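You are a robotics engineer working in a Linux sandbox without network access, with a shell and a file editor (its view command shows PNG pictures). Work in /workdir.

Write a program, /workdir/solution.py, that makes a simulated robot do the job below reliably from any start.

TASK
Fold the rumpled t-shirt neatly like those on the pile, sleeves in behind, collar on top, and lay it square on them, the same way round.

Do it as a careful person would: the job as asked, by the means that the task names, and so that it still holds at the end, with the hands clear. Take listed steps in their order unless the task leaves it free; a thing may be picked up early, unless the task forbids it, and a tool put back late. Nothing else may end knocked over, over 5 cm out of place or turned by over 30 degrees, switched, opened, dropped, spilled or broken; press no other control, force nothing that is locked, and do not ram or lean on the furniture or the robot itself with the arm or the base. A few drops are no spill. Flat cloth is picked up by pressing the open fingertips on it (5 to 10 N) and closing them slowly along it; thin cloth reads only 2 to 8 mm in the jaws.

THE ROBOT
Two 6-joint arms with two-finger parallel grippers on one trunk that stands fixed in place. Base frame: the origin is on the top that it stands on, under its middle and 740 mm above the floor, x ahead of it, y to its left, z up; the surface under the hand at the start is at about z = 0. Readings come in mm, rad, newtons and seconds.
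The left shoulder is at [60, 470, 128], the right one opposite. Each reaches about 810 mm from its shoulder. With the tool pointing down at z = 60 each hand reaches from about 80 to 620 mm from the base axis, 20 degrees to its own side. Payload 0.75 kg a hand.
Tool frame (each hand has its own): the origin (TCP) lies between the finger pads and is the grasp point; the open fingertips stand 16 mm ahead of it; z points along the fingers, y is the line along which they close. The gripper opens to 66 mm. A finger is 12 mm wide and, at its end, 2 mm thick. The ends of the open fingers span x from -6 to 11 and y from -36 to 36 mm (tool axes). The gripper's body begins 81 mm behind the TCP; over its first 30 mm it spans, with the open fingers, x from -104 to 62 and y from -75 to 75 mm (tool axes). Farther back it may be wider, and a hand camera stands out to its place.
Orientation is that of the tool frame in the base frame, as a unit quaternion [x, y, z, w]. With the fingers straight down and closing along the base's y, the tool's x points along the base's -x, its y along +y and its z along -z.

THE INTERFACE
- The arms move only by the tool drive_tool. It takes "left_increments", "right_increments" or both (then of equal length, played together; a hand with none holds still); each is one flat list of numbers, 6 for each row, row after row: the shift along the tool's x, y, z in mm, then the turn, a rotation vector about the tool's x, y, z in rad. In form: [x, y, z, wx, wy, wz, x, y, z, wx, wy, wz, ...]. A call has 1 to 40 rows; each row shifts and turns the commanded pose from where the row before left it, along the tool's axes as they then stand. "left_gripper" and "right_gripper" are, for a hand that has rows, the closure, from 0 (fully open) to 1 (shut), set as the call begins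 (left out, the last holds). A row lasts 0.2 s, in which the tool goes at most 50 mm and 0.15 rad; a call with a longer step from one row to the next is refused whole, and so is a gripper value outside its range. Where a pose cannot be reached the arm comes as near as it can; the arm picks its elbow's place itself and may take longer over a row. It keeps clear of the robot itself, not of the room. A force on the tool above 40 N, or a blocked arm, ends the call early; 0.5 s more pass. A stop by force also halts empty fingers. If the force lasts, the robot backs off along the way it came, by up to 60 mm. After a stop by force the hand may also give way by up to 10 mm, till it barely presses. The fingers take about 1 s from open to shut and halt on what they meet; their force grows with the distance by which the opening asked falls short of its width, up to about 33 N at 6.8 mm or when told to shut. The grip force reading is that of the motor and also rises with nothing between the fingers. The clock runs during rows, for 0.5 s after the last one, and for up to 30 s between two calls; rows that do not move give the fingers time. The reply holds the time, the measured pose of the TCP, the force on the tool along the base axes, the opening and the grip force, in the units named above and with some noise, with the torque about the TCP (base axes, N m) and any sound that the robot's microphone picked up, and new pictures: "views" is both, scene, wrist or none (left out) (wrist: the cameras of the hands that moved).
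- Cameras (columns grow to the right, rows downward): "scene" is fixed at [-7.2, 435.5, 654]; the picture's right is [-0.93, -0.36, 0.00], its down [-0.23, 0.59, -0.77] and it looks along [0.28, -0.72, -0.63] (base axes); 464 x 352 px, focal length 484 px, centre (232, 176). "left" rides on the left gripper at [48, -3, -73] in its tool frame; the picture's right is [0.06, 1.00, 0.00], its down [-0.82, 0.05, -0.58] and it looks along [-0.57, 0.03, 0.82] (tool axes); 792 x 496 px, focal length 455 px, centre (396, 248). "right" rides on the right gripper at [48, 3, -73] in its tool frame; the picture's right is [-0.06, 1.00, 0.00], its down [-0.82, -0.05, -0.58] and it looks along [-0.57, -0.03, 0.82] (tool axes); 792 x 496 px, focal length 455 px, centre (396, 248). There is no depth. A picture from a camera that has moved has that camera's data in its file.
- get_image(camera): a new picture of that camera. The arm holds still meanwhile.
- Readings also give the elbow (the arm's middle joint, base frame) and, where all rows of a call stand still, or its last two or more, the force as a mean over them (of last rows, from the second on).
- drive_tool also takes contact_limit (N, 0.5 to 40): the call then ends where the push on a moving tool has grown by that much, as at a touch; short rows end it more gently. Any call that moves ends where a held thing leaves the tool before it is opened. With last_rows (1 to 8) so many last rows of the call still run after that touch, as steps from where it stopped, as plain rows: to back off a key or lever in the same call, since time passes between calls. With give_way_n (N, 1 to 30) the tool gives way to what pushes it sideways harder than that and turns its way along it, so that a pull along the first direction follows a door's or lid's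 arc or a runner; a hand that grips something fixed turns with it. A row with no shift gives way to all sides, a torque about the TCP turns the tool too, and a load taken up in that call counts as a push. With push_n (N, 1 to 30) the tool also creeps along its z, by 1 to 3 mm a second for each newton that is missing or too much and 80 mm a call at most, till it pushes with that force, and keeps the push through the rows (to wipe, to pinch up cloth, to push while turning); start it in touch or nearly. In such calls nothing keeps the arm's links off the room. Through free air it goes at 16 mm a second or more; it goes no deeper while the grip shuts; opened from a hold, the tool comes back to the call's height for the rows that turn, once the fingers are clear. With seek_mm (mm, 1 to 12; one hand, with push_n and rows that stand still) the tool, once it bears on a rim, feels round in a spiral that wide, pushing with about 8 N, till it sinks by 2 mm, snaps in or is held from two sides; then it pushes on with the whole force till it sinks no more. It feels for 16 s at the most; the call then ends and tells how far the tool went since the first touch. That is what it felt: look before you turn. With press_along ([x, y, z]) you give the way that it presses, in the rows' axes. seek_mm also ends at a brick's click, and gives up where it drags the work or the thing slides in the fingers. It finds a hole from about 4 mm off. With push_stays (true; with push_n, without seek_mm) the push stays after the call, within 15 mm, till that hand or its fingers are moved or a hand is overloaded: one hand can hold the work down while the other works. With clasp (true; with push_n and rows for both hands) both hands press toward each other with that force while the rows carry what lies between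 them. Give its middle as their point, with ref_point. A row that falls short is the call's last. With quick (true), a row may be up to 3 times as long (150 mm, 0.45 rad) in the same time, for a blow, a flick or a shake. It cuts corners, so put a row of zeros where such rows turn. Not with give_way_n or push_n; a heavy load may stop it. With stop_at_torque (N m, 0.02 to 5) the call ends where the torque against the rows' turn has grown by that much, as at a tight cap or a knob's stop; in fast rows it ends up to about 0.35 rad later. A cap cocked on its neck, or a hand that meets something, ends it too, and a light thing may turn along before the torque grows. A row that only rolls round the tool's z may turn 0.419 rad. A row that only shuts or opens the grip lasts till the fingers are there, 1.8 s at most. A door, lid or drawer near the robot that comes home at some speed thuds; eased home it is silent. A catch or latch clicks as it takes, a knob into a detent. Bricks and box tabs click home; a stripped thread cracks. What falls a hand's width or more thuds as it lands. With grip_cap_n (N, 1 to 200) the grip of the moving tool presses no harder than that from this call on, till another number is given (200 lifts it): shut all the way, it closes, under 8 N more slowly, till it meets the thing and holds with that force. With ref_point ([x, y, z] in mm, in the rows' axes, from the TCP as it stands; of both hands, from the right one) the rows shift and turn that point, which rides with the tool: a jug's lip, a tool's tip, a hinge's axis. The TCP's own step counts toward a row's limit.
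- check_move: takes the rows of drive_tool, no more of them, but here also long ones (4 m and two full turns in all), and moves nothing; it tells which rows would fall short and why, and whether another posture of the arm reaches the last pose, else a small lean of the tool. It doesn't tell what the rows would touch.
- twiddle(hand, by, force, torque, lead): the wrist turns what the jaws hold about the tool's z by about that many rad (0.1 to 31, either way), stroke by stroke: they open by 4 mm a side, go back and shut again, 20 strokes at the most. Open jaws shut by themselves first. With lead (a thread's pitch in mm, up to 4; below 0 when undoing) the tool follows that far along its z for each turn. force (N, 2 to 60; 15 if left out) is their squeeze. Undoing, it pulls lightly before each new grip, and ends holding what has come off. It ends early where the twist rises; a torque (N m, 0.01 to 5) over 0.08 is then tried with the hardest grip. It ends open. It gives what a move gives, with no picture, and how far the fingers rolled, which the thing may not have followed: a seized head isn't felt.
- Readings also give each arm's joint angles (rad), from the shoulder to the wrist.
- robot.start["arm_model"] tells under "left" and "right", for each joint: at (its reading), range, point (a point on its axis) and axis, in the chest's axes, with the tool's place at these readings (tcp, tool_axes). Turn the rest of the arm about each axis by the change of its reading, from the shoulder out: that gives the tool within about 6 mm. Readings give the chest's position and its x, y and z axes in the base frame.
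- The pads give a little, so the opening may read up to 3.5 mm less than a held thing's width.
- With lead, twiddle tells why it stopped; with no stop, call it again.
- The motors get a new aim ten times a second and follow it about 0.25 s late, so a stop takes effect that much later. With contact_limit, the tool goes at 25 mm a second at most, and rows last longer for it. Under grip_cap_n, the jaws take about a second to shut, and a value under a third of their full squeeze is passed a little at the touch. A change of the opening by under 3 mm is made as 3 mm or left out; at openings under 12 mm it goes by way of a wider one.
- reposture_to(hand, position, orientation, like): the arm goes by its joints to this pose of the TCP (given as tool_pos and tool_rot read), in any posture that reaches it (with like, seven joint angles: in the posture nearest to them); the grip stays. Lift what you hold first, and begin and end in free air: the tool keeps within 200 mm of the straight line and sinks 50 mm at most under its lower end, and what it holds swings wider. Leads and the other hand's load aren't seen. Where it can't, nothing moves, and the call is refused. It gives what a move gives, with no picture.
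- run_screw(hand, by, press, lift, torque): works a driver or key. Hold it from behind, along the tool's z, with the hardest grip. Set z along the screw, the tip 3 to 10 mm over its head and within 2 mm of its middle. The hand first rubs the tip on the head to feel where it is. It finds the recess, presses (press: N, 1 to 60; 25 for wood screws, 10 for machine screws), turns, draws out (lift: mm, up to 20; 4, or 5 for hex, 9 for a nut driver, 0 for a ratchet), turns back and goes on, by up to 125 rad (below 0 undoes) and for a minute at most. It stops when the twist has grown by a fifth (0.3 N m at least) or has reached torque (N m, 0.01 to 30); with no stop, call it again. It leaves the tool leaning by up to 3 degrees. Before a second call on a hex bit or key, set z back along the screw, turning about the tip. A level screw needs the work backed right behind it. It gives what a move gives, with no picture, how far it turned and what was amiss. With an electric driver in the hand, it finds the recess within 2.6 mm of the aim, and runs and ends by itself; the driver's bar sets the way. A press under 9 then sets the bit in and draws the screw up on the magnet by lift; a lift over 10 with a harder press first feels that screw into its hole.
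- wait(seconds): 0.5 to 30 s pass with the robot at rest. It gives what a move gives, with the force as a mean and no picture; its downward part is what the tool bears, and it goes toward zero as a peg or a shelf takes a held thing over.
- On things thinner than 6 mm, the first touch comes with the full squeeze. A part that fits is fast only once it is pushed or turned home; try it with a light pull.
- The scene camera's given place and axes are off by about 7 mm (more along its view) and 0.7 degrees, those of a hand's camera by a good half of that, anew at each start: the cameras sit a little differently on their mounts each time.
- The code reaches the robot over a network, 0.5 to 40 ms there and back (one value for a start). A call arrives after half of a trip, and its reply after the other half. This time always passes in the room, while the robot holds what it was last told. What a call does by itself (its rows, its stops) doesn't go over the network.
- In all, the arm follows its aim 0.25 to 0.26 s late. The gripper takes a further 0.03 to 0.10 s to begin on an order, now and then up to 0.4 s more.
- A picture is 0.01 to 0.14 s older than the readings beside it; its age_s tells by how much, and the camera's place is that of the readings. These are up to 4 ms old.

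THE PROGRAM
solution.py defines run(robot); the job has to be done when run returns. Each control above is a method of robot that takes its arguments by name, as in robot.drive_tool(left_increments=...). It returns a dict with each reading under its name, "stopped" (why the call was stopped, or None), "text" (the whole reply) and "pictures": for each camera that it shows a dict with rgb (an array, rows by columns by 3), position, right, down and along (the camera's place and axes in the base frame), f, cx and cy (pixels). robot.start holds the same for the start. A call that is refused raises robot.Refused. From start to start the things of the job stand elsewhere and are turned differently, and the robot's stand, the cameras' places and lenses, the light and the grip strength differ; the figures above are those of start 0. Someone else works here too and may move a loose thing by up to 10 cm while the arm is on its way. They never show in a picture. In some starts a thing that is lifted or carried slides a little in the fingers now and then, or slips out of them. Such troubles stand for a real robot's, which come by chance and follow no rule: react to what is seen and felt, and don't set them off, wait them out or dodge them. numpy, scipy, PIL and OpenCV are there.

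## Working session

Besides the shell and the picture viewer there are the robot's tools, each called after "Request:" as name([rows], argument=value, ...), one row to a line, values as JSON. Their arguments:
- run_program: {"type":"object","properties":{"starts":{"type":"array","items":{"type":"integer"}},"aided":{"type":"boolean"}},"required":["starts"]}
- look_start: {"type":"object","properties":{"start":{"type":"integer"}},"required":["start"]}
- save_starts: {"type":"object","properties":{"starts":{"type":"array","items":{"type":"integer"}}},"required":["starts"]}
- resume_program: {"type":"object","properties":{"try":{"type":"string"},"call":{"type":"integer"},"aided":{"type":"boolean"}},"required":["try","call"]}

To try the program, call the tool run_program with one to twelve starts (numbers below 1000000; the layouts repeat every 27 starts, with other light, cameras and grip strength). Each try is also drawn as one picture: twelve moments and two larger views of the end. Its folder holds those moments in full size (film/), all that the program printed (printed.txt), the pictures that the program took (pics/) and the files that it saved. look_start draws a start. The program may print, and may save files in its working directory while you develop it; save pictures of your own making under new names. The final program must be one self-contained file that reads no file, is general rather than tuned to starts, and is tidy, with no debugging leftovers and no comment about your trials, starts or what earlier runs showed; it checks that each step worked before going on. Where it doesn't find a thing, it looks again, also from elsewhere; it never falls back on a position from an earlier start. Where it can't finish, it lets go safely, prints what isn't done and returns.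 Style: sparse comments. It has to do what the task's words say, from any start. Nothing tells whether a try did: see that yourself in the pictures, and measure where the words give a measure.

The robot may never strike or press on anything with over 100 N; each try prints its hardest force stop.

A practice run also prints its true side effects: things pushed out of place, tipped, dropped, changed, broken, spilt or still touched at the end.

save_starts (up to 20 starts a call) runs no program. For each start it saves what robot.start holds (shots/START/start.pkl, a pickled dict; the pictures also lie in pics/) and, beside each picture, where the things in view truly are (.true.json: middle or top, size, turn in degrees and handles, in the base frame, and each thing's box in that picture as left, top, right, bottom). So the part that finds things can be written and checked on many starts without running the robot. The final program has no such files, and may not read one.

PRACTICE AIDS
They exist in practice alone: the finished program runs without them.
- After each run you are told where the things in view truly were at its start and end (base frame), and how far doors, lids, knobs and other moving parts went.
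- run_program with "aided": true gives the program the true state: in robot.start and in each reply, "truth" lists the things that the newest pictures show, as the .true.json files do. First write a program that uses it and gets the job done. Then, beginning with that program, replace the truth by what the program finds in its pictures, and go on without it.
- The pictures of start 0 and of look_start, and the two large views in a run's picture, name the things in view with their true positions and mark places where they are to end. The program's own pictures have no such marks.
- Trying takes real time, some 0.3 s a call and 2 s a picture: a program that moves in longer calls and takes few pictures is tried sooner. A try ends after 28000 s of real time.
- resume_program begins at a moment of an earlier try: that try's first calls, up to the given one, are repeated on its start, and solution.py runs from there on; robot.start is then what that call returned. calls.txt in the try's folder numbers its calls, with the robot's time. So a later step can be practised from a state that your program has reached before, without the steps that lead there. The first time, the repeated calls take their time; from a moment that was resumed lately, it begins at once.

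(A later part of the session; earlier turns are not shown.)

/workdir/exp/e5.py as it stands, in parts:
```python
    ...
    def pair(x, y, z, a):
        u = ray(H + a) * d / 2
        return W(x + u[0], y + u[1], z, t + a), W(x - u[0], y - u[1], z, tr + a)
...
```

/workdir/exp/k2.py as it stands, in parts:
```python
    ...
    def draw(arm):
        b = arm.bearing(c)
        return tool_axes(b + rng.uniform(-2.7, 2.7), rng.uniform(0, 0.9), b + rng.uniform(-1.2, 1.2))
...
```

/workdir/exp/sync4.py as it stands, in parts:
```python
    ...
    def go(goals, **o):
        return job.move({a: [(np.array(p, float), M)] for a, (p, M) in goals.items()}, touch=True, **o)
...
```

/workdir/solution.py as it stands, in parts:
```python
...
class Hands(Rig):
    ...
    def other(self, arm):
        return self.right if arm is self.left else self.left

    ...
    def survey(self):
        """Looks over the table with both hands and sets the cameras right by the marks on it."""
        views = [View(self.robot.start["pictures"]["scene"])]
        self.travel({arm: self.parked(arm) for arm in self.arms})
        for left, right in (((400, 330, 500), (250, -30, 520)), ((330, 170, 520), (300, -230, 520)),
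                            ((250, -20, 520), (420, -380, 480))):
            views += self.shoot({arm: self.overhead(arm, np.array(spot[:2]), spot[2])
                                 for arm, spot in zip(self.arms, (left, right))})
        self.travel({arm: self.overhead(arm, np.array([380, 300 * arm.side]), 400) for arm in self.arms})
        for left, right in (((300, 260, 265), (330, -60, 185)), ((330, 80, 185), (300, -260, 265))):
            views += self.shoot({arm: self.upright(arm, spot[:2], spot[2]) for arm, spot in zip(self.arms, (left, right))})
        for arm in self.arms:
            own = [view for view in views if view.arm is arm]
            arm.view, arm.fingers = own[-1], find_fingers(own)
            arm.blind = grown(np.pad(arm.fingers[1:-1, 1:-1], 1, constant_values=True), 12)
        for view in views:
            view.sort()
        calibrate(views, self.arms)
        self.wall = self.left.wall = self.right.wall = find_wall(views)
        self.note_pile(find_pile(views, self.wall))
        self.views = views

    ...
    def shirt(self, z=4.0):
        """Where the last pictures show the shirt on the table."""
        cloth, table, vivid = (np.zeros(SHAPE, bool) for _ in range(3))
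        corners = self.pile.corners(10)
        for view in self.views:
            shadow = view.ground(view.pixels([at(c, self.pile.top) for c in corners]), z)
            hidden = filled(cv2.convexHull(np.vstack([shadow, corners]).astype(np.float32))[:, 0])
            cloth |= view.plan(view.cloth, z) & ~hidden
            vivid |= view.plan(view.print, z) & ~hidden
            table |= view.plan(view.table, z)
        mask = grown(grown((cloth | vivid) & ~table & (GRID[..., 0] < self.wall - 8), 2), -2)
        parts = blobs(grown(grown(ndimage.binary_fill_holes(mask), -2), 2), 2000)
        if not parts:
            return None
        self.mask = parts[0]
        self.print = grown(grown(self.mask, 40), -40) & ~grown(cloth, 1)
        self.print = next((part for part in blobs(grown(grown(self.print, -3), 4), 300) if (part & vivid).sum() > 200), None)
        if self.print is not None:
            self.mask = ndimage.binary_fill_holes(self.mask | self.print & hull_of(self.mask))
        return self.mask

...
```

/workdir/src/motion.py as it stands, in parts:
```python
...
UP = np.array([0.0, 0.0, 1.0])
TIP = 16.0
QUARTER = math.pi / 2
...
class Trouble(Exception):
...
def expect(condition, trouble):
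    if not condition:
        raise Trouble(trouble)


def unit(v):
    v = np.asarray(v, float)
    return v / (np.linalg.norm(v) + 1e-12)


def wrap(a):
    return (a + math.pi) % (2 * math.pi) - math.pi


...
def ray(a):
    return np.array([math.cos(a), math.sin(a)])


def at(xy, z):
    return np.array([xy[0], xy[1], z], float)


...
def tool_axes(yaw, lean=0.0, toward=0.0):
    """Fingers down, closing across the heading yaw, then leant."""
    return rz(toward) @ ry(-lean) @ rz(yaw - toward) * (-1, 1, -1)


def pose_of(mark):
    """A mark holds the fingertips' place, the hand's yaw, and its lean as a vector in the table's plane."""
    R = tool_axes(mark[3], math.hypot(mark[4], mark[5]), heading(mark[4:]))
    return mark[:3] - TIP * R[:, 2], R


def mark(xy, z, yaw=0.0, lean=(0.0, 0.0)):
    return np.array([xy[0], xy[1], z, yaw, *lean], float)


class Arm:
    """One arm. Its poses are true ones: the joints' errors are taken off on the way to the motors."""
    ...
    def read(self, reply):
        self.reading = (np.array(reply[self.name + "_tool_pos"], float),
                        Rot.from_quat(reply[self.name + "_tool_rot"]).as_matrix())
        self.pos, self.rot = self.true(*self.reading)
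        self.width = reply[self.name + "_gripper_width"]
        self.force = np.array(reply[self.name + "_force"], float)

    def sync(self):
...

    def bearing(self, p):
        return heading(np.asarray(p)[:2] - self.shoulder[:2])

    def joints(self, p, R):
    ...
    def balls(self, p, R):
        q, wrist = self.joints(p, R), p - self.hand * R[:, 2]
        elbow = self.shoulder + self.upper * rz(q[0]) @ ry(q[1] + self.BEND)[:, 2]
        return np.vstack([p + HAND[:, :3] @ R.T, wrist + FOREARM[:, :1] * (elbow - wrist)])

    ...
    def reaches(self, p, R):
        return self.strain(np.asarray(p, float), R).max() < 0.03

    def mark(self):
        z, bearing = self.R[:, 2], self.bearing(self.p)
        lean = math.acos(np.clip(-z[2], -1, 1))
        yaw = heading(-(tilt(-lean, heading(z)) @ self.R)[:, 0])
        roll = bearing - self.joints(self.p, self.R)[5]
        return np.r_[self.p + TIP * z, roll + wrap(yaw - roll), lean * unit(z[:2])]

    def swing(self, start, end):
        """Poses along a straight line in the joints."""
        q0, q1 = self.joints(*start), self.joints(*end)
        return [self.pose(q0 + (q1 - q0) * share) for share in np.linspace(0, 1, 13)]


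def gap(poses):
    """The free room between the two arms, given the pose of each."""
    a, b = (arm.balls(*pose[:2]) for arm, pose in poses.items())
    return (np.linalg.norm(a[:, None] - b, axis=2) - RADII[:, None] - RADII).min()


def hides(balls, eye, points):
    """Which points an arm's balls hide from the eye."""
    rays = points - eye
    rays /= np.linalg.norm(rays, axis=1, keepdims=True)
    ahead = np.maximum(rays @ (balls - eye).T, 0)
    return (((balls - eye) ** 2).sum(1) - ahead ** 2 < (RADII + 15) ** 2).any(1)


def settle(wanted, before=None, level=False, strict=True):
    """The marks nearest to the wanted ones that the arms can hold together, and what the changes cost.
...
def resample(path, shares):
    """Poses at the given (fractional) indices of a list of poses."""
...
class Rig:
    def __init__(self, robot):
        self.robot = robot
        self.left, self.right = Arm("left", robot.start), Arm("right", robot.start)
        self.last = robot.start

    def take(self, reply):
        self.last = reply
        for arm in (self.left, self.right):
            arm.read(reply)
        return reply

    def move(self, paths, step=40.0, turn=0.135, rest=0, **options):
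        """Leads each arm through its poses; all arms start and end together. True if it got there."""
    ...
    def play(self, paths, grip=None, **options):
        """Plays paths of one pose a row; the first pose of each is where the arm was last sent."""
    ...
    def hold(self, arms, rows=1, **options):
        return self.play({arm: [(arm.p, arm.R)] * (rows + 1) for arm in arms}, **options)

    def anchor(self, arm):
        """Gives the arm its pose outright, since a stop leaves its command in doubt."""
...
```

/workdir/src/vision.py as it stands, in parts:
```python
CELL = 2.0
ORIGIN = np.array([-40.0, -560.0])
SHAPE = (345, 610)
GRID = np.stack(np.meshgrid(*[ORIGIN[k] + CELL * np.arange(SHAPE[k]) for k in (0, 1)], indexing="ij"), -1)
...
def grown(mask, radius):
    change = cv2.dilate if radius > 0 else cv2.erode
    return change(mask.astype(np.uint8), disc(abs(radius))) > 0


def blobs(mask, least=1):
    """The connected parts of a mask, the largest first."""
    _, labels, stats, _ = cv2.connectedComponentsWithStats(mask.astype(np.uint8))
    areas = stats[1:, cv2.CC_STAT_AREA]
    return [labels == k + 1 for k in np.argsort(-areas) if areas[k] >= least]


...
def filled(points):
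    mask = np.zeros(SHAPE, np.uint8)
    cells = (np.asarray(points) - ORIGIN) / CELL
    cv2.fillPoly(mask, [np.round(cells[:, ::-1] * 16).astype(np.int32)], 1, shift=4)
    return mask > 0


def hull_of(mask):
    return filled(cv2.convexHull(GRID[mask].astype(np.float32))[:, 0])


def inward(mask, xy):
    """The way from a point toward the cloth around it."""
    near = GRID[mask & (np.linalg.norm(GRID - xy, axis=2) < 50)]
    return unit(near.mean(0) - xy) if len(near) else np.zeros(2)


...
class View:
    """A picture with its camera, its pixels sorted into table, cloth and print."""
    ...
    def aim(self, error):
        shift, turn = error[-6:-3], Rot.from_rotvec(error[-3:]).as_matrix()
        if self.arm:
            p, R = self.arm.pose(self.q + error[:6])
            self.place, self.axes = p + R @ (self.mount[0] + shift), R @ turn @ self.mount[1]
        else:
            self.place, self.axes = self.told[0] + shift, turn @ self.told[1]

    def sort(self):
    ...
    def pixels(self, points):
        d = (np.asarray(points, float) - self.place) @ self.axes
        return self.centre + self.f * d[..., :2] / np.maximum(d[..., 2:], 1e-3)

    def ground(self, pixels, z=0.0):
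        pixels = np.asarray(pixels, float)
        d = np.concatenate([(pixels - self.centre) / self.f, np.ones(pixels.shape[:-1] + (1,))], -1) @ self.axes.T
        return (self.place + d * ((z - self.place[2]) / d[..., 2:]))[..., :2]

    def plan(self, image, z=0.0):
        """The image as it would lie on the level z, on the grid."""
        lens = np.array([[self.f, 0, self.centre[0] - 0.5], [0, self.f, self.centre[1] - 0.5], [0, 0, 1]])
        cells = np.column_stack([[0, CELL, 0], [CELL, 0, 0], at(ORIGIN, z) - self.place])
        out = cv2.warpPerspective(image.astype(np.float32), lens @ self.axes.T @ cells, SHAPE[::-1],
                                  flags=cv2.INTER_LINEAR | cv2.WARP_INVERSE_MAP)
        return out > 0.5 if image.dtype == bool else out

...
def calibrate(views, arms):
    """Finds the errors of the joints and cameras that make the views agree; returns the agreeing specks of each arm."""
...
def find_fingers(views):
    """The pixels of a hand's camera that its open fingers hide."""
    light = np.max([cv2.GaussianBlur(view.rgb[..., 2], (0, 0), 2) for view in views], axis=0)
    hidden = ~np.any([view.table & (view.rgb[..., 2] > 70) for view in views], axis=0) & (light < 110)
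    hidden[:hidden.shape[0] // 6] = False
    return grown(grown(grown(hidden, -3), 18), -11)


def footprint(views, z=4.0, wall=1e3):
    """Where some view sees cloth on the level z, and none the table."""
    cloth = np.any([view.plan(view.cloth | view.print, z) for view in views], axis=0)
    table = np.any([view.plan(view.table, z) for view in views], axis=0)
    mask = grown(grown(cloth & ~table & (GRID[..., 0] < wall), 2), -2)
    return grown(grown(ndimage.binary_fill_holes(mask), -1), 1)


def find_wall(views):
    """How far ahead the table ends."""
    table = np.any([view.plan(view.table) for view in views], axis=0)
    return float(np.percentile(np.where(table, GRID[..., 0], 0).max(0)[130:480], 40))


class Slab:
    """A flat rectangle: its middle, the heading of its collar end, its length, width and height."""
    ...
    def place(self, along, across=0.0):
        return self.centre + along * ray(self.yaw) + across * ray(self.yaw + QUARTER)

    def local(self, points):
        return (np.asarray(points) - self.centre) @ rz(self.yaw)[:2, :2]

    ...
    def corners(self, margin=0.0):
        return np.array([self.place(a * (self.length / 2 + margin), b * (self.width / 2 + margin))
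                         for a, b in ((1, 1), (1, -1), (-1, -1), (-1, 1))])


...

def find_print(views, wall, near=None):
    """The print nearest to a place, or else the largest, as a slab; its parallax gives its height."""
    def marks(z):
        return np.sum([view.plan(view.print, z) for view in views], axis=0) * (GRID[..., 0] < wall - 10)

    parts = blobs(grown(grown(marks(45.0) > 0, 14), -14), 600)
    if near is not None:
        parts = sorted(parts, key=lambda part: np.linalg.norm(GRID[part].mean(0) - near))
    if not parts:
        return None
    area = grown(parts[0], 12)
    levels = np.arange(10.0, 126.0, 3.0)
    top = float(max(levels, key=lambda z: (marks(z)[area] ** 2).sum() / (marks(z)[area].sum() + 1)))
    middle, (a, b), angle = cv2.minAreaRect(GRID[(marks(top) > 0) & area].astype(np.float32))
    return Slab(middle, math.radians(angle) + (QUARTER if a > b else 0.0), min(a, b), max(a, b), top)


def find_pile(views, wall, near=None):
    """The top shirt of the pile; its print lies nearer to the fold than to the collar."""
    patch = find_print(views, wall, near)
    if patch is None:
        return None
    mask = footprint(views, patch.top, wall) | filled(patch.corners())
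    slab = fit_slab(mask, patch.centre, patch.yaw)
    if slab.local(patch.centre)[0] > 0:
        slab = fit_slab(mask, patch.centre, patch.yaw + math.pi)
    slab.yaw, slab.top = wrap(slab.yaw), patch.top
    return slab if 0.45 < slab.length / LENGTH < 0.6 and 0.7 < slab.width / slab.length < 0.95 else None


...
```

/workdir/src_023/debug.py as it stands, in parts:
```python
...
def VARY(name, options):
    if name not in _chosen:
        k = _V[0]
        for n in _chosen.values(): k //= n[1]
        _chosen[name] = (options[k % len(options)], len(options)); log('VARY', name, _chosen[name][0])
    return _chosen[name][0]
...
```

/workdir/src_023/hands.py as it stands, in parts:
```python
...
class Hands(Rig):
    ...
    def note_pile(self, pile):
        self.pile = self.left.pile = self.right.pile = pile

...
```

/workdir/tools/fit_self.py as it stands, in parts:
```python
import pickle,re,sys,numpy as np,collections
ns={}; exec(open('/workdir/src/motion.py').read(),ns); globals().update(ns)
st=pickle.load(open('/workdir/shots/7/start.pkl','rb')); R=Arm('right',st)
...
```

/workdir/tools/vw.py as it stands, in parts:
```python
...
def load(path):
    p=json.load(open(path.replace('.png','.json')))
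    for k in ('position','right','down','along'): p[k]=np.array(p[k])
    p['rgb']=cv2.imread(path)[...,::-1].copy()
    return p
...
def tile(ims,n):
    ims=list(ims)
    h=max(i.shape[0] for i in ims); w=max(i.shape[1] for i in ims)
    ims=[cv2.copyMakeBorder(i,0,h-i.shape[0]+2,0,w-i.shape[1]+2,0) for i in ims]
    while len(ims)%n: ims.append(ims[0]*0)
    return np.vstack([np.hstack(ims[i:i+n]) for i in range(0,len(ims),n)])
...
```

```bash
cd /workdir && cat > tools/replay.py <<'E'
"""Rebuilds the calibrated views of a try: Try('023_start19').views(call numbers)"""
import sys,os,json,glob,pickle; sys.path.insert(0,'/workdir/tools')
from vw import *
def source(*names): return ''.join(open(f'/workdir/src/{n}.py').read() for n in names)
exec(source('motion','vision','shape','hands','job')); log=lambda *a:None; dump=lambda *a,**k:None; VARY=lambda n,o:o[0]
_s0=pickle.load(open('/workdir/shots/0/start.pkl','rb'))
class Try:
    def __init__(s,name):
        s.dir=f'/workdir/runs/{name}'; s.st=st=pickle.load(open(s.dir+'/state.pkl','rb'))
        class R: start=dict(_s0,**st['start'])
        s.job=j=Job(R); j.wall=st['wall']; j.note_pile(Slab(**st['pile'])); s.mount={}
        for a in j.arms:
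            p=_s0['pictures'][a.name]; P,Q=a.reading
            s.mount[a.name]=(Q.T@(np.array(p['position'])-P),Q.T@np.column_stack([p['right'],p['down'],p['along']]))
            a.error,f=st['arms'][a.name]; a.fingers=np.unpackbits(f)[:496*792].reshape(496,792)>0
        s.calls=sorted({int(os.path.basename(f)[:3]) for f in glob.glob(s.dir+'/pics/*_left.png')+glob.glob(s.dir+'/pics/*_right.png')})
    def views(s,*calls):
        out=[]
        for c in calls:
            for a in s.job.arms:
                f=f'{s.dir}/pics/{c:03d}_{a.name}.png'
                if not os.path.exists(f): continue
                p=load(f); t,M=s.mount[a.name]; Q=Rot.from_matrix(np.column_stack([p['right'],p['down'],p['along']])@M.T).as_matrix()
                a.reading=(p['position']-Q@t,Q); out.append(View(p,a))
        return out
def plan_image(views,z,mask=None,polys=(),box=(20,420,-460,-60),sc=2):
    acc=np.zeros(SHAPE+(3,),np.float32); w=np.zeros(SHAPE,np.float32)
    for v in views:
        k=v.plan(~v.arm.fingers,z)*(0.02+0.98*v.plan(v.cloth|v.table|v.print,z)); acc+=v.plan(v.rgb,z)*k[...,None]; w+=k
    im=np.ascontiguousarray((acc/(w[...,None]+1e-9))[...,::-1].astype(np.uint8)); c=lambda p: tuple(int(round(x)) for x in ((np.asarray(p)[:2]-ORIGIN)/CELL)[::-1])
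    if mask is not None: im[grown(mask,1)&~mask]=(0,255,0)
    for k,poly in enumerate(polys): cv2.polylines(im,[np.array([c(p) for p in poly])],True,[(255,255,255),(255,0,0),(0,0,255),(0,255,255)][k%4],1)
    x0,x1,y0,y1=box; im=im[::-1,::-1][int((648-x1)/2):int((648-x0)/2),int((658-y1)/2):int((658-y0)/2)]
    return cv2.resize(im,None,fx=sc,fy=sc,interpolation=cv2.INTER_CUBIC)
E
cat > /tmp/t1.py <<'E'
exec(open('/workdir/tools/replay.py').read())
ims=[]
for s in (19,12):
    t=Try(f'023_start{s}'); print(t.calls); V=t.views(*t.calls[1:6]); pile=find_pile(V,t.job.wall); print(pile and vars(pile))
    m=footprint(V,37,t.job.wall); ims.append(plan_image(V,37,m,[t.job.pile.corners()],box=(20,420,-420,-20)))
    for v in V: 
        if v.place[1]<100: ims.append(plan_image([v],37,v.plan(v.table,37),[t.job.pile.corners()],box=(20,420,-420,-20)))
cv2.imwrite('/workdir/view/a.png',cv2.resize(tile(ims,5),None,fx=.8,fy=.8))
E
python3 /tmp/t1.py
```

```text
[0, 2, 4, 5, 7, 9, 20, 32, 44, 57, 70, 81, 99]
{'centre': array([ 250.15585191, -219.71981303]), 'yaw': 0.019860098624322475, 'length': np.float64(213.0), 'width': np.float64(179.125), 'top': 37.0}
[0, 2, 3, 5, 7, 9, 20, 32, 45, 58, 71, 83, 96, 109, 117, 122]
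{'centre': array([ 209.15581696, -277.17411629]), 'yaw': -0.18200595440223388, 'length': np.float64(219.4), 'width': np.float64(181.0), 'top': 37.0}
```

View /workdir/view/a.png

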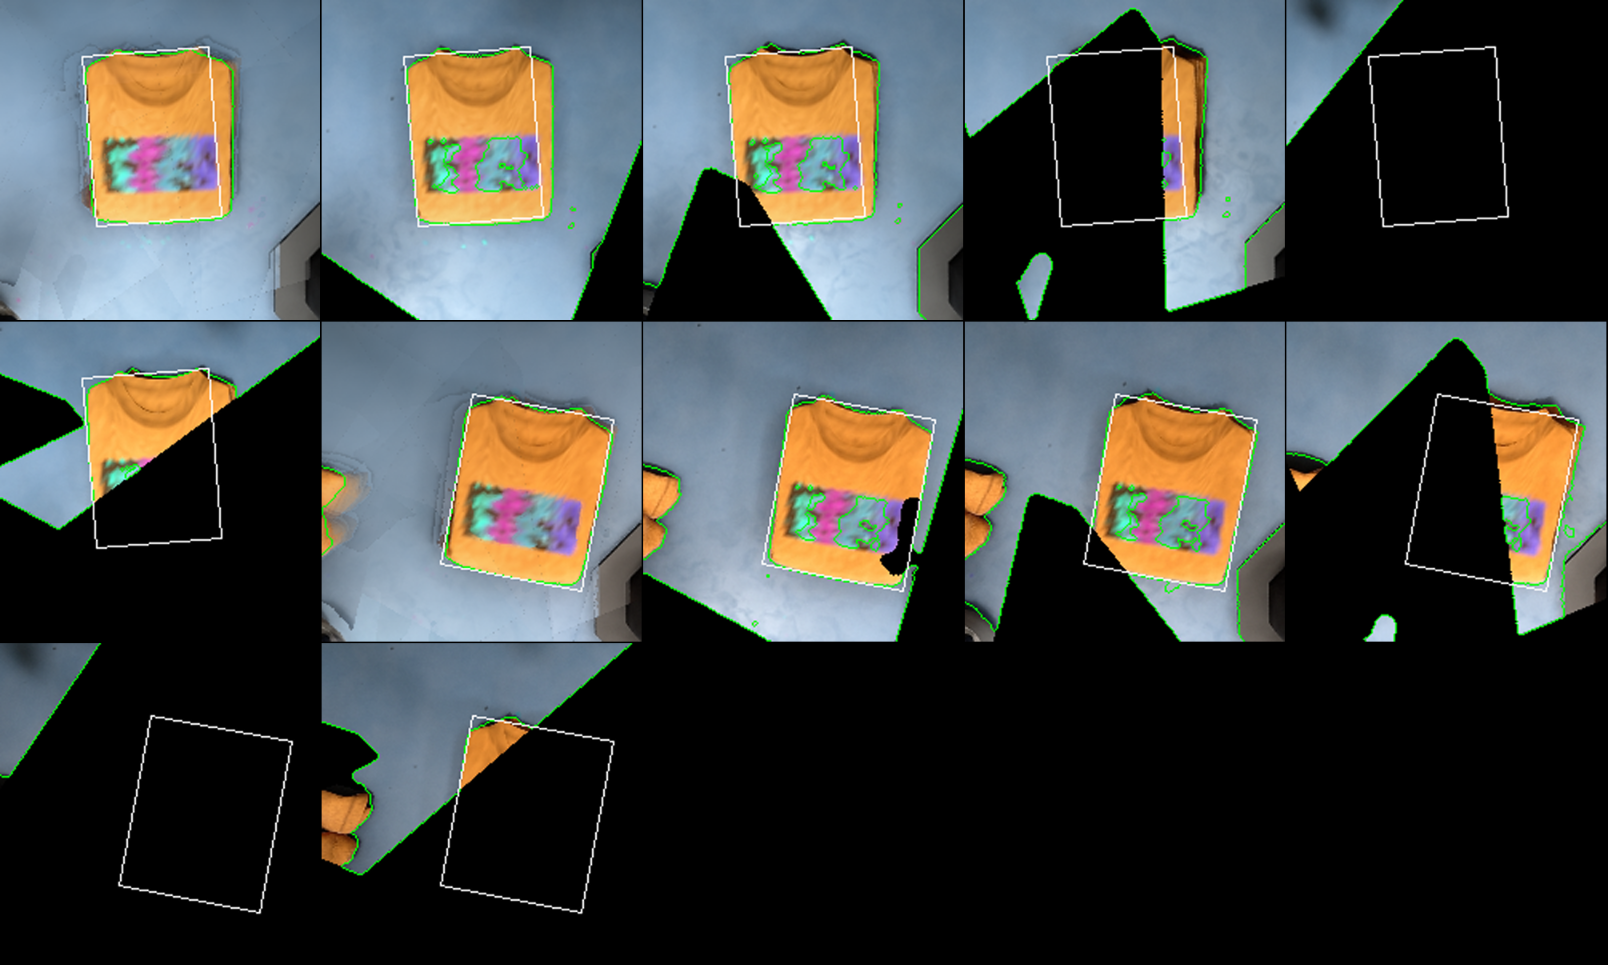

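```bash
cd /workdir && cat > src/hands.py <<'E'


def between(steps, spacing):
    """The steps, each a mark for every hand, with more put in so that no hand goes farther than the spacing."""
    out = steps[:1]
    for a, b in zip(steps, steps[1:]):
        n = 1 + int(max(np.linalg.norm((b[arm] - a[arm]) * (1, 1, 1, 120, 120, 120)) for arm in a) / spacing)
        out += [{arm: a[arm] + (b[arm] - a[arm]) * k / n for arm in a} for k in range(1, n + 1)]
    return out


def first_possible(attempt, options):
    trouble = Trouble("there is no way to take the shirt")
    for option in options:
        try:
            return attempt(option)
        except Trouble as error:
            log('no plan', error)
            trouble = error
    raise trouble


class Eyes(Rig):
    """Looking with the hands' cameras."""

    def __init__(self, robot):
        super().__init__(robot)
        self.wall, self.pile, self.views, self.mask, self.print, self.unseen = None, None, [], None, None, None

    def travel(self, goals, **options):
        """Takes empty hands to poses in free air, by way of places farther apart if they would meet."""
        def drawn_back(arm, pose):
            away = max(0.0, min(120.0, np.linalg.norm(pose[0][:2] - arm.shoulder[:2]) - 330))
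            return pose[0] + at(-away * ray(arm.bearing(pose[0])), 20), pose[1]

        def route(arm, leave, arrive):
            here = (arm.p, arm.R)
            if arm not in goals:
                return [here, here]
            stops = [here] + [drawn_back(arm, here)] * leave + [drawn_back(arm, goals[arm])] * arrive + [goals[arm]]
            return [pose for a, b in zip(stops, stops[1:]) for pose in arm.swing(a, b)]

        for arm in goals:
            if arm.adrift:
                self.anchor(arm)
        routes = []
        for leave, arrive in ((0, 0), (0, 1), (1, 0), (1, 1)):
            paths = {arm: route(arm, leave, arrive) for arm in self.arms}
            even = [resample(way, np.linspace(0, len(way) - 1, 25)) for way in paths.values()]
            gaps = [gap(dict(zip(paths, poses))) for poses in zip(*even)]
            routes.append((min(gaps), paths))
            if min(gaps) > min(30, gaps[0] - 3, gaps[-1] - 3):
                break
        room, paths = max(routes, key=lambda option: option[0])
        log('gap', room, leave, arrive) if room < 12 else None
        expect(room > min(-10, gaps[0] - 3), "the hands are in each other's way")
        arrived = self.move({arm: paths[arm] for arm in goals}, step=80, turn=0.25, quick=True, **options)
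        expect(not self.last["stopped"], "a hand met something on its way")
        return arrived

    def overhead(self, arm, xy, height=520.0, back=40.0):
        """A pose from which the hand's camera, rolled to the top, looks down on xy."""
        bearing = -arm.side * min(-arm.side * arm.bearing(xy), arm.SWING - 0.04)
        reach = np.linalg.norm(xy - arm.shoulder[:2])
        for back, roll in itertools.product(np.arange(back, 500.0, 20.0), (2.92, 2.8)):
            lean = 0.6 + math.atan2(back - 40, height + 90)
            pose = (at(arm.shoulder[:2] + (reach - back) * ray(bearing), height),
                    tool_axes(bearing + roll * arm.side, lean, bearing))
            if arm.reaches(*pose):
                return pose
        return self.parked(arm)

    def upright(self, arm, xy, z):
        return pose_of(settle({arm: mark(xy, z, arm.bearing(xy))})[0][arm])

    def parked(self, arm):
        bearing = -0.1 * arm.side
        return at(arm.shoulder[:2] + 330 * ray(bearing), 400), tool_axes(bearing + 2.92 * arm.side, 0.6, bearing)

    def park(self, *arms):
        self.travel({arm: self.parked(arm) for arm in arms or self.arms}, grip=0.0)

    def shoot(self, goals):
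        self.travel(goals, rest=2, grip=0.0, views="wrist")
        return [View(self.last["pictures"][arm.name], arm) for arm in goals]

    def tour(self, shift):
        """Pictures of the table from high up with the hands rolled over, and from low down with them upright."""
        def poses(pose, *spots):
            return {arm: pose(arm, np.add(spot[:2], shift), spot[2]) for arm, spot in zip(self.arms, spots)}

        views = []
        self.park()
        for spots in (((400, 330, 500), (250, -30, 520)), ((330, 170, 520), (300, -230, 520)),
                      ((250, -20, 520), (420, -380, 480))):
            views += self.shoot(poses(self.overhead, *spots))
        self.travel(poses(self.overhead, (380, 300, 400), (380, -300, 400)))
        for spots in (((300, 260, 265), (330, -60, 185)), ((330, 80, 185), (300, -260, 265))):
            views += self.shoot(poses(self.upright, *spots))
        return views

    def survey(self):
        """Sets the cameras right by the marks on the table, and finds the table's end and the pile."""
        scene, views = View(self.robot.start["pictures"]["scene"]), []
        for shift in ((0, 0), (50, -40), (-30, 50)):
            self.views = self.tour(shift)
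            views += self.views
            for arm in self.arms:
                own = [view for view in views if view.arm is arm]
                arm.view, arm.fingers = own[-1], find_fingers(own)
                arm.blind = grown(np.pad(arm.fingers[1:-1, 1:-1], 1, constant_values=True), 12)
            for view in views:
                view.sort()
            agreeing = calibrate([scene] + views, self.arms)
            self.wall = self.left.wall = self.right.wall = find_wall(views)
            self.note_pile(find_pile(self.views, self.wall))
            log('survey', agreeing, self.wall, self.pile and vars(self.pile))
            if self.pile and min(agreeing) >= 30:
                return
        expect(self.pile, "the pile is not to be seen")

    def note_pile(self, pile):
        self.pile = self.left.pile = self.right.pile = pile

    def sight(self, arm, pose, points):
        """The hand's camera at the pose, and how steeply it would look on each point: 0 if not at all."""
        view = copy.copy(arm.view)
        view.q = arm.joints(*pose) - arm.error[:6]
        view.aim(arm.error)
        column, row = np.clip(view.pixels(points), 0, np.array(arm.blind.shape[::-1]) - 1).astype(int).T
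        rays = view.place - points
        return view.place, rays[:, 2] / np.linalg.norm(rays, axis=1) * ~arm.blind[row, column]

    def look(self, area):
        """A picture by each hand, from the poses that show the area best."""
        points = np.array([at(area.place(a * area.length, b * area.width), area.top)
                           for a, b in itertools.product(np.linspace(-0.5, 0.5, 5), repeat=2)])
        options = []
        for arm in self.arms:
            poses = [self.overhead(arm, area.centre + shift, height, back)
                     for shift in itertools.product((-90, 0, 90), repeat=2)
                     for height, back in ((500, 40), (500, 140), (500, 240), (400, 40))]
            options.append([(pose, arm.balls(*pose), *self.sight(arm, pose, points)) for pose in poses])

        def worth(pair):
            steep = [own[3] * ~hides(other[1], own[2], points) for own, other in (pair, pair[::-1])]
            room = gap({arm: option[0] for arm, option in zip(self.arms, pair)})
            best, second = np.max(steep, axis=0), np.min(steep, axis=0)
            return best.mean() + 0.3 * second.mean() + 2 * (best > 0).mean() + min(room - 60, 0) / 50

        best = max(itertools.product(*options), key=worth)
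        return self.shoot({arm: option[0] for arm, option in zip(self.arms, best)})

    def locate_pile(self):
        """Finds the pile again near its last place; returns the pictures of it."""
        views = []
        for size in (300, 480):
            views += self.look(Slab(self.pile.centre, self.pile.yaw, size, size, self.pile.top))
            pile = find_pile(views, self.wall, self.pile.centre, self.pile.top)
            log('pile again', pile and vars(pile))
            if pile and (size > 300 or np.linalg.norm(pile.centre - self.pile.centre) < 10):
                self.note_pile(pile)
                return views
        raise Trouble("the pile is not to be seen")

    def pile_moved(self):
        table = np.any([view.plan(view.table, self.pile.top) for view in self.views], axis=0)
        return (grown(table, -5) & filled(self.pile.corners(-8))).sum() > 30

    def shirt(self, z=4.0):
        """Where the last pictures show the shirt on the table; notes its print, and edges that they leave unseen."""
        cloth, table, vivid, beside = (np.zeros(SHAPE, bool) for _ in range(4))
        corners = self.pile.corners(10)
        for view in self.views:
            shadow = view.ground(view.pixels([at(c, self.pile.top) for c in corners]), z)
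            hidden = filled(cv2.convexHull(np.vstack([shadow, corners]).astype(np.float32))[:, 0])
            cloth |= view.plan(view.cloth, z) & ~hidden
            vivid |= view.plan(view.print, z) & ~hidden
            table |= view.plan(view.table, z)
        mask = grown(grown((cloth | vivid) & ~table & (GRID[..., 0] < self.wall - 8), 2), -2)
        parts = blobs(grown(grown(ndimage.binary_fill_holes(mask), -2), 2), 2000)
        if not parts:
            return None
        self.mask = parts[0]
        holes = blobs(grown(grown(grown(grown(self.mask, 40), -40) & ~grown(cloth, 1), -3), 4), 300)
        self.print = next((hole for hole in holes if (hole & vivid).sum() > 200), None)
        if self.print is not None:
            self.mask = ndimage.binary_fill_holes(self.mask | self.print & hull_of(self.mask))
        self.unseen = grown(self.mask, 1) & ~self.mask & ~grown(table, 5) & (GRID[..., 0] < self.wall - 20)
        return self.mask

    def find(self, area=None):
        """Looks for the shirt in the area, then elsewhere, and once more where its edge was out of sight."""
        areas = [Slab((self.wall - 250, y), QUARTER, 520, 460, 4.0) for y in (220.0, 430.0, -250.0)]
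        level = area.top if area else 4.0
        for area in [area] * bool(area) + areas:
            self.views = self.look(area)
            if self.pile_moved():
                self.locate_pile()
            if self.shirt(level) is not None:
                log('unseen', self.unseen.sum())
                if self.unseen.sum() > 20:
                    self.views += self.look(Slab(GRID[self.unseen].mean(0), 0.0, 240, 240, level))
                    self.shirt(level)
                    log('unseen still', self.unseen.sum())
                return self.mask
        raise Trouble("the shirt is not to be seen")


class Hands(Eyes):
    """Pinching, carrying and letting go."""

    def __init__(self, robot):
        super().__init__(robot)
        self.holding = []

    def plan(self, ways):
        """Steps that the arms can follow. A way starts with its pinch, whose yaw is the heading of the ridge it raises."""
        steps = between([dict(zip(ways, marks)) for marks in zip(*ways.values())], 110)

        def turned(step, rolls):
            return {arm: step[arm] + (0, 0, 0, roll, 0, 0) for arm, roll in zip(ways, rolls)}

        def rolls_of(arm):
            ridge, bearing = ways[arm][0][3], arm.bearing(ways[arm][0])
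            return [0.0] if arm in self.holding else [bearing - ridge + wrap(ridge + k - bearing) for k in (0, math.pi)]

        def follow(option):
            path = [option[2]]
            for step in steps[1:]:
                path.append(settle(turned(step, option[1]), path[-1][1]))
            return [step[0] for step in path]

        options = []
        for rolls in itertools.product(*map(rolls_of, ways)):
            with contextlib.suppress(Trouble):
                first = settle(turned(steps[0], rolls), level=True)
                options.append((first[2] + settle(turned(steps[-1], rolls))[2], rolls, first))
        return first_possible(follow, sorted(options, key=lambda option: option[0]))

    def reachable(self, step):
        """The step, if the hands can get there with their fingers one way round or the other."""
        settle({arm: mark(m, m[2], arm.bearing(m) + wrap(2 * (m[3] - arm.bearing(m))) / 2, m[4:])
                for arm, m in step.items()})
        return step

    def pinch(self, marks, opening=36.0, force=6.0, draw=0.0):
        """Presses the open fingertips on the cloth and closes them along it. True if every hand holds some.

        While they close, the hands come nearer to each other, each by draw."""
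        above = settle({arm: m + (0, 0, 70, 0, 0, 0) for arm, m in marks.items()})[0]
        arms = [arm for arm in marks if arm not in self.holding]
        goals = {arm: pose_of(above[arm]) for arm in arms}
        if not self.travel(goals, grip=1 - opening / 66):
            self.park(*arms)
            expect(self.travel(goals, grip=1 - opening / 66), "the hands cannot get over the shirt")
        self.holding += arms
        middle = np.mean([m[:2] for m in marks.values()], axis=0)
        for inset, push in ((0, force), (7, 10), (15, 10)):
            if inset:
                log('missed', [arm.name for arm in arms])
                self.move({arm: [(arm.p - 35 * arm.R[:, 2], arm.R)] for arm in arms}, step=35)
                self.hold(arms, 1, grip=1 - opening / 66)
            poses = {arm: pose_of(marks[arm] + mark(inset * inward(self.mask, marks[arm][:2]), 0)) for arm in arms}
            self.move({arm: [(p - 9 * R[:, 2], R)] for arm, (p, R) in poses.items()}, step=35)
            for rows in (5, 2, 3, 3):
                heights = [arm.pos[2] for arm in arms]
                self.hold(arms, rows, push_n=push)
                if rows < 5 and all(z - arm.pos[2] < 1.5 for z, arm in zip(heights, arms)):
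                    break
            log('touch', *[np.round(arm.tips() - marks[arm][:3]) for arm in arms])
            shares = (0, 1 / 3, 2 / 3, 1, 1) if draw else (0, 0, 0)
            self.play({arm: [(arm.p + at(share * draw * unit(middle - marks[arm][:2]), 0), arm.R) for share in shares]
                       for arm in arms}, grip=1.0, push_n=push)
            log('shut', *[(np.round(arm.tips() - marks[arm][:3]), arm.width) for arm in arms])
            arms = [arm for arm in arms if arm.width < 0.6]
            if not arms:
                break
        return self.holds()

    def holds(self):
        return all(arm.width > 0.6 for arm in self.holding)

    def as_held(self, steps, pull):
        """The steps after a pinch, with the hands as far apart as it left them, and each pulling a little more."""
        def line(step):
            return unit(step[self.left][:2] - step[self.right][:2])

        off = {arm: (arm.tips() - steps[0][arm][:3])[:2] @ line(steps[0]) + arm.side * pull for arm in self.arms}
        log('as held', *off.values())
        return [{arm: step[arm] + mark(off[arm] * line(step), 0) for arm in self.arms} for step in steps[1:]]

    def carry(self, steps, step=45.0, **options):
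        """Follows the steps from where the hands are, past any that fall short. True if they still hold the cloth."""
        fine = between([{arm: arm.mark() for arm in steps[0]}] + list(steps), 35)[1:]
        while fine:
            paths = {arm: [pose_of(marks[arm]) for marks in fine] for arm in steps[0]}
            if self.move(paths, step=step, turn=0.14, **options):
                break
            if self.last["stopped"]:
                return False
            apart = sum(np.linalg.norm([p - arm.pos for p, _ in way], axis=1) for arm, way in paths.items())
            fine = fine[np.argmin(apart) + 2:]
        return self.holds()

    def release(self, opening=28.0, keep=()):
        arms, self.holding = [arm for arm in self.holding if arm not in keep], list(keep)
        if arms:
            self.hold(arms, 1, grip=1 - opening / 66)
            self.carry([settle({arm: arm.mark() + np.r_[up * UP - back * arm.R[:, 2], 0, 0, 0] for arm in arms},
                               strict=False)[0] for up, back in ((12, 20), (70, 45))])

    def set_down(self):
        """Lowers whatever the hands still hold on to the table and lets go."""
        loaded = [arm for arm in self.holding if arm.width > 0.6 and arm.p[2] > 90]
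        if loaded:
            self.release(keep=loaded)
            marks = {arm: arm.mark() for arm in loaded}
            shift = (350, 280 if loaded == [self.left] else 120) - np.mean([m[:2] for m in marks.values()], axis=0)
            with contextlib.suppress(Trouble):
                for arm in set(self.arms) - set(loaded):
                    self.park(arm)
                self.carry(first_possible(self.plan, (
                    {arm: [m, mark(m[:2] + share * shift / 2, m[2], m[3]), mark(m[:2] + share * shift, 45, m[3])]
                     for arm, m in marks.items()} for share in (1, 0.5, 0)))[1:])
        self.release()

    def handle(self, steps, opening=36.0, step=45.0, loose=28.0):
        """Pinches, carries and lets go. True if the cloth was held all the way."""
        if self.pinch(steps[0], opening) and self.carry(steps[1:], step):
            self.release(loose)
            return True
        log('lost', *[arm.width for arm in self.holding])
        self.set_down()
        return False
E
python3 - <<'E'
import re
p='/workdir/src/motion.py'; s=open(p).read()
s=s.replace('''        self.left, self.right = Arm("left", robot.start), Arm("right", robot.start)
''','''        self.arms = self.left, self.right = Arm("left", robot.start), Arm("right", robot.start)
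''').replace("for arm in (self.left, self.right):\n            arm.read","for arm in self.arms:\n            arm.read")
s=s.replace('''    def bearing(self, p):''','''    def tips(self):
        return self.pos + TIP * self.rot[:, 2]

    def bearing(self, p):''')
s=s.replace('''        self.force = np.array(reply[self.name + "_force"], float)\n''','')
open(p,'w').write(s)
p='/workdir/src/vision.py'; s=open(p).read()
s=s.replace('''def find_print(views, wall, near=None):
    """The print nearest to a place, or else the largest, as a slab; its parallax gives its height."""''','''def find_print(views, wall, near=None, top=None):
    """The print nearest to a place, or else the largest, as a slab; its parallax gives its height if none is given."""''')
s=s.replace('''    parts = blobs(grown(grown(marks(45.0) > 0, 14), -14), 600)''','''    parts = blobs(grown(grown(marks(top or 45.0) > 0, 14), -14), 600)''')
s=s.replace('''    top = float(max(levels, key''','''    top = top or float(max(levels, key''')
s=s.replace('''def find_pile(views, wall, near=None):''','''def find_pile(views, wall, near=None, top=None):''').replace("patch = find_print(views, wall, near)","patch = find_print(views, wall, near, top)")
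open(p,'w').write(s)
p='/workdir/src/hands.py'; s=open(p).read()
s=s.replace("cloth, table, vivid, beside = (np.zeros(SHAPE, bool) for _ in range(4))","cloth, table, vivid = (np.zeros(SHAPE, bool) for _ in range(3))")
open(p,'w').write(s)
E
cat > /tmp/t2.py <<'E'
exec(open('/workdir/tools/replay.py').read())
ims=[]
for s in (12,13,14,16,21,17,23):
    t=Try(f'023_start{s}'); j=t.job
    out=[]
    for c in t.calls[6:]:
        j.views=t.views(c)
        if len(j.views)==2 and j.shirt() is not None: out.append((c,int(j.unseen.sum()),bool(j.pile_moved())))
    print(s,out)
    V=t.views(t.calls[-1]); p=find_print(V,j.wall,j.pile.centre); print('  print on pile',j.pile.local(p.centre).round(),round(wrap(2*(p.yaw-j.pile.yaw))/2,2),round(p.length),round(p.width),p.top)
    m=footprint(V,j.pile.top+15,j.wall); ims.append(plan_image(V,p.top,m,[j.pile.corners(),p.corners()]))
    p=find_print(t.views(*t.calls[1:6]),j.wall,j.pile.centre); print('  pile print',j.pile.local(p.centre).round(),round(wrap(2*(p.yaw-j.pile.yaw))/2,2),round(p.length),round(p.width),p.top)
cv2.imwrite('/workdir/view/a.png',tile(ims,4))
E
python3 /tmp/t2.py
```

```text
12 [(32, 0, False), (45, 0, False), (58, 0, False), (71, 0, False), (83, 0, False), (96, 0, False), (109, 0, True), (117, 752, False)]
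  print on pile [-20.   1.] 0.08 65 130 82.0
  pile print [-33.  -3.] 0.02 69 136 37.0
13 [(32, 0, True), (44, 11, True), (57, 0, True), (71, 15, True), (84, 0, False), (95, 24, False), (107, 0, False), (114, 740, False)]
  print on pile [-26. -26.] 0.12 70 132 64.0
  pile print [-31.  -1.] 0.02 72 141 34.0
14 [(31, 0, False), (54, 0, False), (68, 0, False), (81, 0, False), (93, 0, False), (104, 0, False), (116, 0, True), (127, 0, True), (135, 918, False)]
  print on pile [-26. -42.] 0.16 69 139 61.0
  pile print [-33.  -3.] 0.04 69 142 34.0
16 [(31, 0, False), (44, 0, False), (57, 0, False), (71, 0, False), (82, 0, False), (93, 0, True), (105, 0, False), (112, 859, False)]
  print on pile [-24. -12.] 0.05 70 131 67.0
  pile print [-34.  -4.] 0.02 70 138 37.0
21 [(32, 0, True), (45, 0, True), (59, 0, False), (71, 0, False), (82, 0, False), (94, 0, True), (105, 0, True), (113, 803, False), (118, 51, True)]
  print on pile [-20. -33.] 0.15 67 144 64.0
  pile print [-36.  -3.] 0.02 69 138 34.0
17 [(32, 16, False), (47, 28, False), (60, 14, False), (73, 0, False), (85, 0, False), (98, 0, True), (110, 0, True), (117, 969, False), (123, 0, True)]
  print on pile [-34.  -2.] 0.03 69 136 46.0
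  pile print [-34.  -2.] 0.02 71 136 40.0
23 [(32, 35, False), (45, 1, False), (58, 52, False), (71, 0, False), (82, 0, False), (94, 9, True), (105, 0, False), (112, 923, False), (118, 15, True)]
  print on pile [-37.  -4.] 0.06 71 139 34.0
  pile print [-36.  -3.] 0.06 69 140 37.0
```

View /workdir/view/a.png

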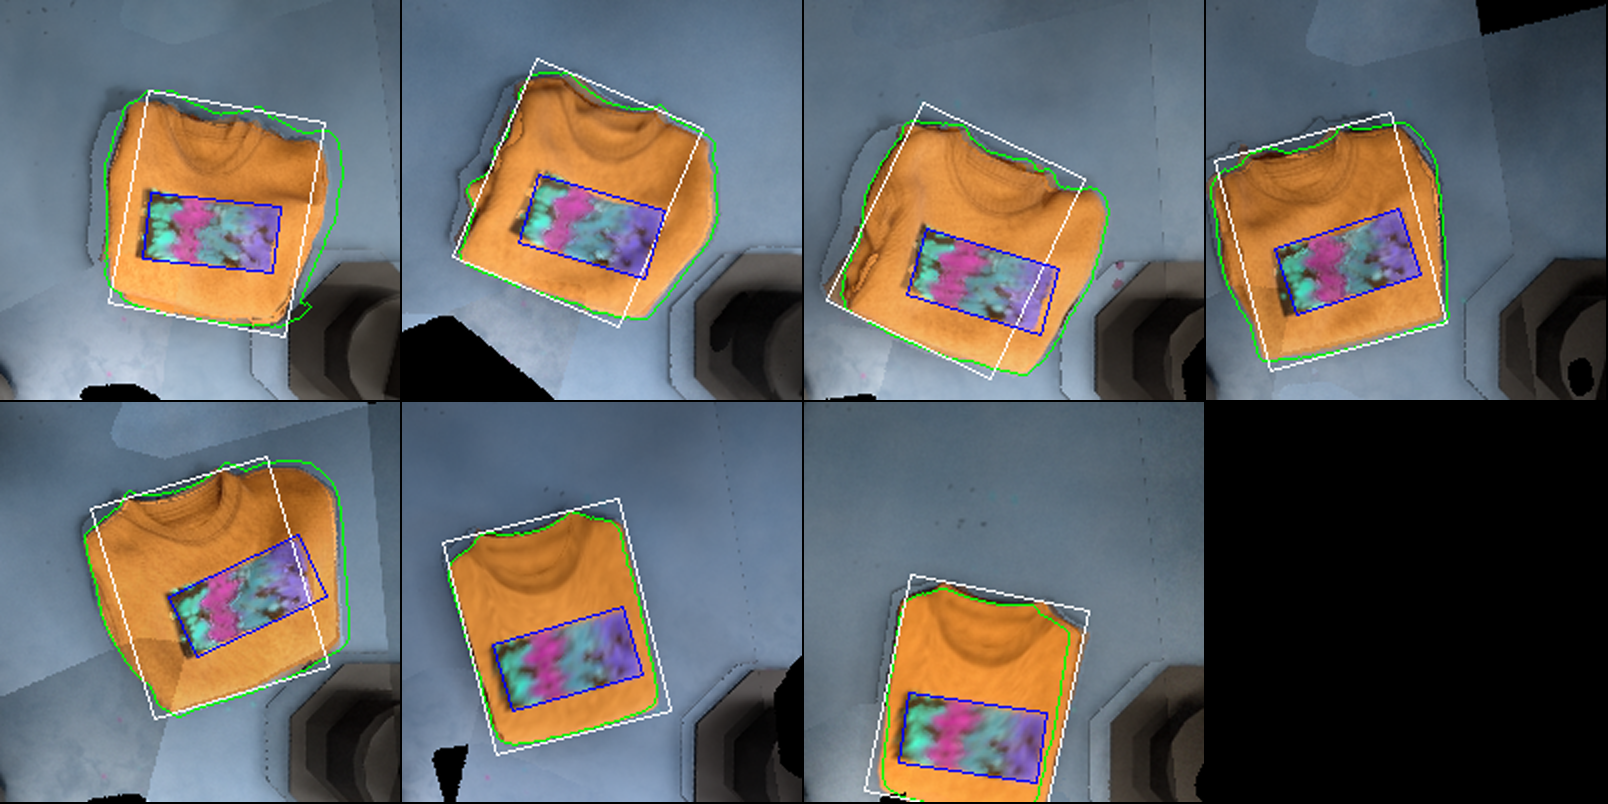

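```bash
cd /workdir && cat > /tmp/t3.py <<'E'
exec(open('/workdir/tools/replay.py').read())
ims=[]
for s,c in ((12,109),(13,32),(14,116),(21,32),(21,118),(17,123),(23,94),(16,93)):
    t=Try(f'023_start{s}'); j=t.job; V=t.views(c)
    table=np.any([v.plan(v.table,j.pile.top) for v in V],axis=0); bad=grown(table,-5)&filled(j.pile.corners(-8))
    ims.append(lab(plan_image(V,j.pile.top,table,[j.pile.corners()],sc=1.6),f'{s} {c} {bad.sum()}'))
cv2.imwrite('/workdir/view/a.png',tile(ims,4))
E
python3 /tmp/t3.py; for s in 12 13 14 16 21; do grep -A40 '\] packet' runs/023_start$s/log.txt | grep -e '#' -e '\] pile' | tail -9 | head -7| cut -c1-110; echo; done
```

```text
[227]   #88 n2 L[526, 96, 18] w8.8 Fz13.8 R[483, -29, 20] w6.6 Fz12.9  
[229]   #89 n5 L[503, 120, 73] w6.3 Fz-1.4 R[446, -36, 78] w5.9 Fz-0.8  
[233]   #90 n18 L[146, -178, 224] w4.5 Fz-5.7 R[112, -362, 228] w6.3 Fz2.7  
[236]   #91 n10 L[260, -207, 96] w4.5 Fz1.5 R[227, -386, 80] w6.3 Fz7.3  
[237]   #92 n1 L[289, -194, 90] w39.5 Fz1.5 R[226, -393, 76] w40.2 Fz3.3  
[238]   #93 n3 L[292, -167, 161] w39.5 Fz-4.6 R[221, -418, 174] w40.2 Fz-5.2  
[243]   #94 n22 L[222, 25, 515] w65.5 Fz4.6 R[135, -237, 501] w66.1 Fz-12.4  

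[229]   #86 n2 L[514, 124, 20] w4.8 Fz13.2 R[465, -17, 23] w7.2 Fz12.5  
[231]   #87 n5 L[494, 132, 77] w4.4 Fz-1.0 R[438, -26, 84] w6.8 Fz-2.2  
[234]   #88 n16 L[183, -114, 222] w4.4 Fz-3.8 R[114, -289, 228] w7.2 Fz3.5  
[237]   #89 n10 L[293, -168, 84] w4.4 Fz-0.5 R[236, -331, 94] w7.2 Fz5.6  
[240] !!#90 n1 L[280, -173, 86] w39.6 Fz-2.3 R[233, -335, 89] w39.6 Fz3.1  {'left hand ou': 'row 1 (row 1: the
[241]   #91 n3 L[334, -126, 154] w39.6 Fz-3.9 R[217, -358, 187] w39.6 Fz-4.9  
[246]   #92 n23 L[198, 32, 499] w65.6 Fz11.2 R[203, -184, 496] w65.6 Fz-12.4  

[262]   #105 n2 L[531, 100, 19] w7.2 Fz12.2 R[488, -16, 22] w8.0 Fz17.5  
[263]   #106 n5 L[498, 118, 76] w6.4 Fz-2.0 R[455, -31, 82] w7.2 Fz-1.8  
[267]   #107 n17 L[138, -98, 231] w6.8 Fz-3.2 R[80, -257, 234] w7.6 Fz4.4  
[270]   #108 n10 L[250, -161, 95] w6.4 Fz2.1 R[187, -314, 94] w7.2 Fz7.3  
[272] !!#109 n1 L[293, -142, 84] w40.4 Fz3.6 R[188, -312, 96] w40.0 Fz0.1  {'right hand o': "row 1 (row 1: the
[273]   #110 n3 L[304, -117, 164] w40.4 Fz-5.8 R[173, -341, 180] w40.0 Fz-4.5  
[278]   #111 n23 L[167, 134, 514] w66.0 Fz10.5 R[146, -175, 507] w66.0 Fz-13.7  

[220]   #85 n2 L[520, 128, 20] w7.4 Fz11.5 R[480, -25, 23] w8.6 Fz12.4  
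[222]   #86 n5 L[502, 144, 87] w6.7 Fz-1.1 R[445, -34, 77] w7.4 Fz-1.4  
[226]   #87 n19 L[100, -103, 230] w7.0 Fz-3.6 R[123, -302, 234] w7.7 Fz2.5  
[229]   #88 n11 L[203, -76, 85] w6.7 Fz3.9 R[252, -269, 83] w7.7 Fz4.9  
[230]   #89 n1 L[200, -73, 80] w39.7 Fz3.5 R[255, -276, 80] w39.7 Fz2.8  
[231]   #90 n3 L[191, -42, 159] w39.7 Fz-5.7 R[258, -305, 177] w39.7 Fz-4.9  
[236]   #91 n21 L[214, 71, 506] w65.6 Fz-10.4 R[131, -226, 496] w65.9 Fz-7.2  

[224]   #85 n2 L[528, 109, 26] w5.1 Fz14.5 R[482, -15, 20] w7.7 Fz11.9  
[226]   #86 n4 L[510, 129, 92] w4.4 Fz-0.6 R[446, -24, 77] w7.0 Fz-2.2  
[230]   #87 n20 L[157, -202, 230] w4.2 Fz-6.5 R[182, -385, 227] w7.0 Fz2.7  
[233]   #88 n11 L[261, -168, 86] w4.2 Fz1.4 R[310, -345, 77] w7.0 Fz4.9  
[234]   #89 n1 L[260, -165, 79] w40.3 Fz1.9 R[313, -356, 71] w40.0 Fz2.1  
[235]   #90 n3 L[250, -138, 157] w40.3 Fz-5.6 R[321, -381, 166] w40.0 Fz-5.5  
[240] !!#91 n21 L[233, -64, 403] w66.0 Fz-5.6 R[140, -210, 495] w66.0 Fz-6.9  {'right hand o': "row 19 (row 19
```

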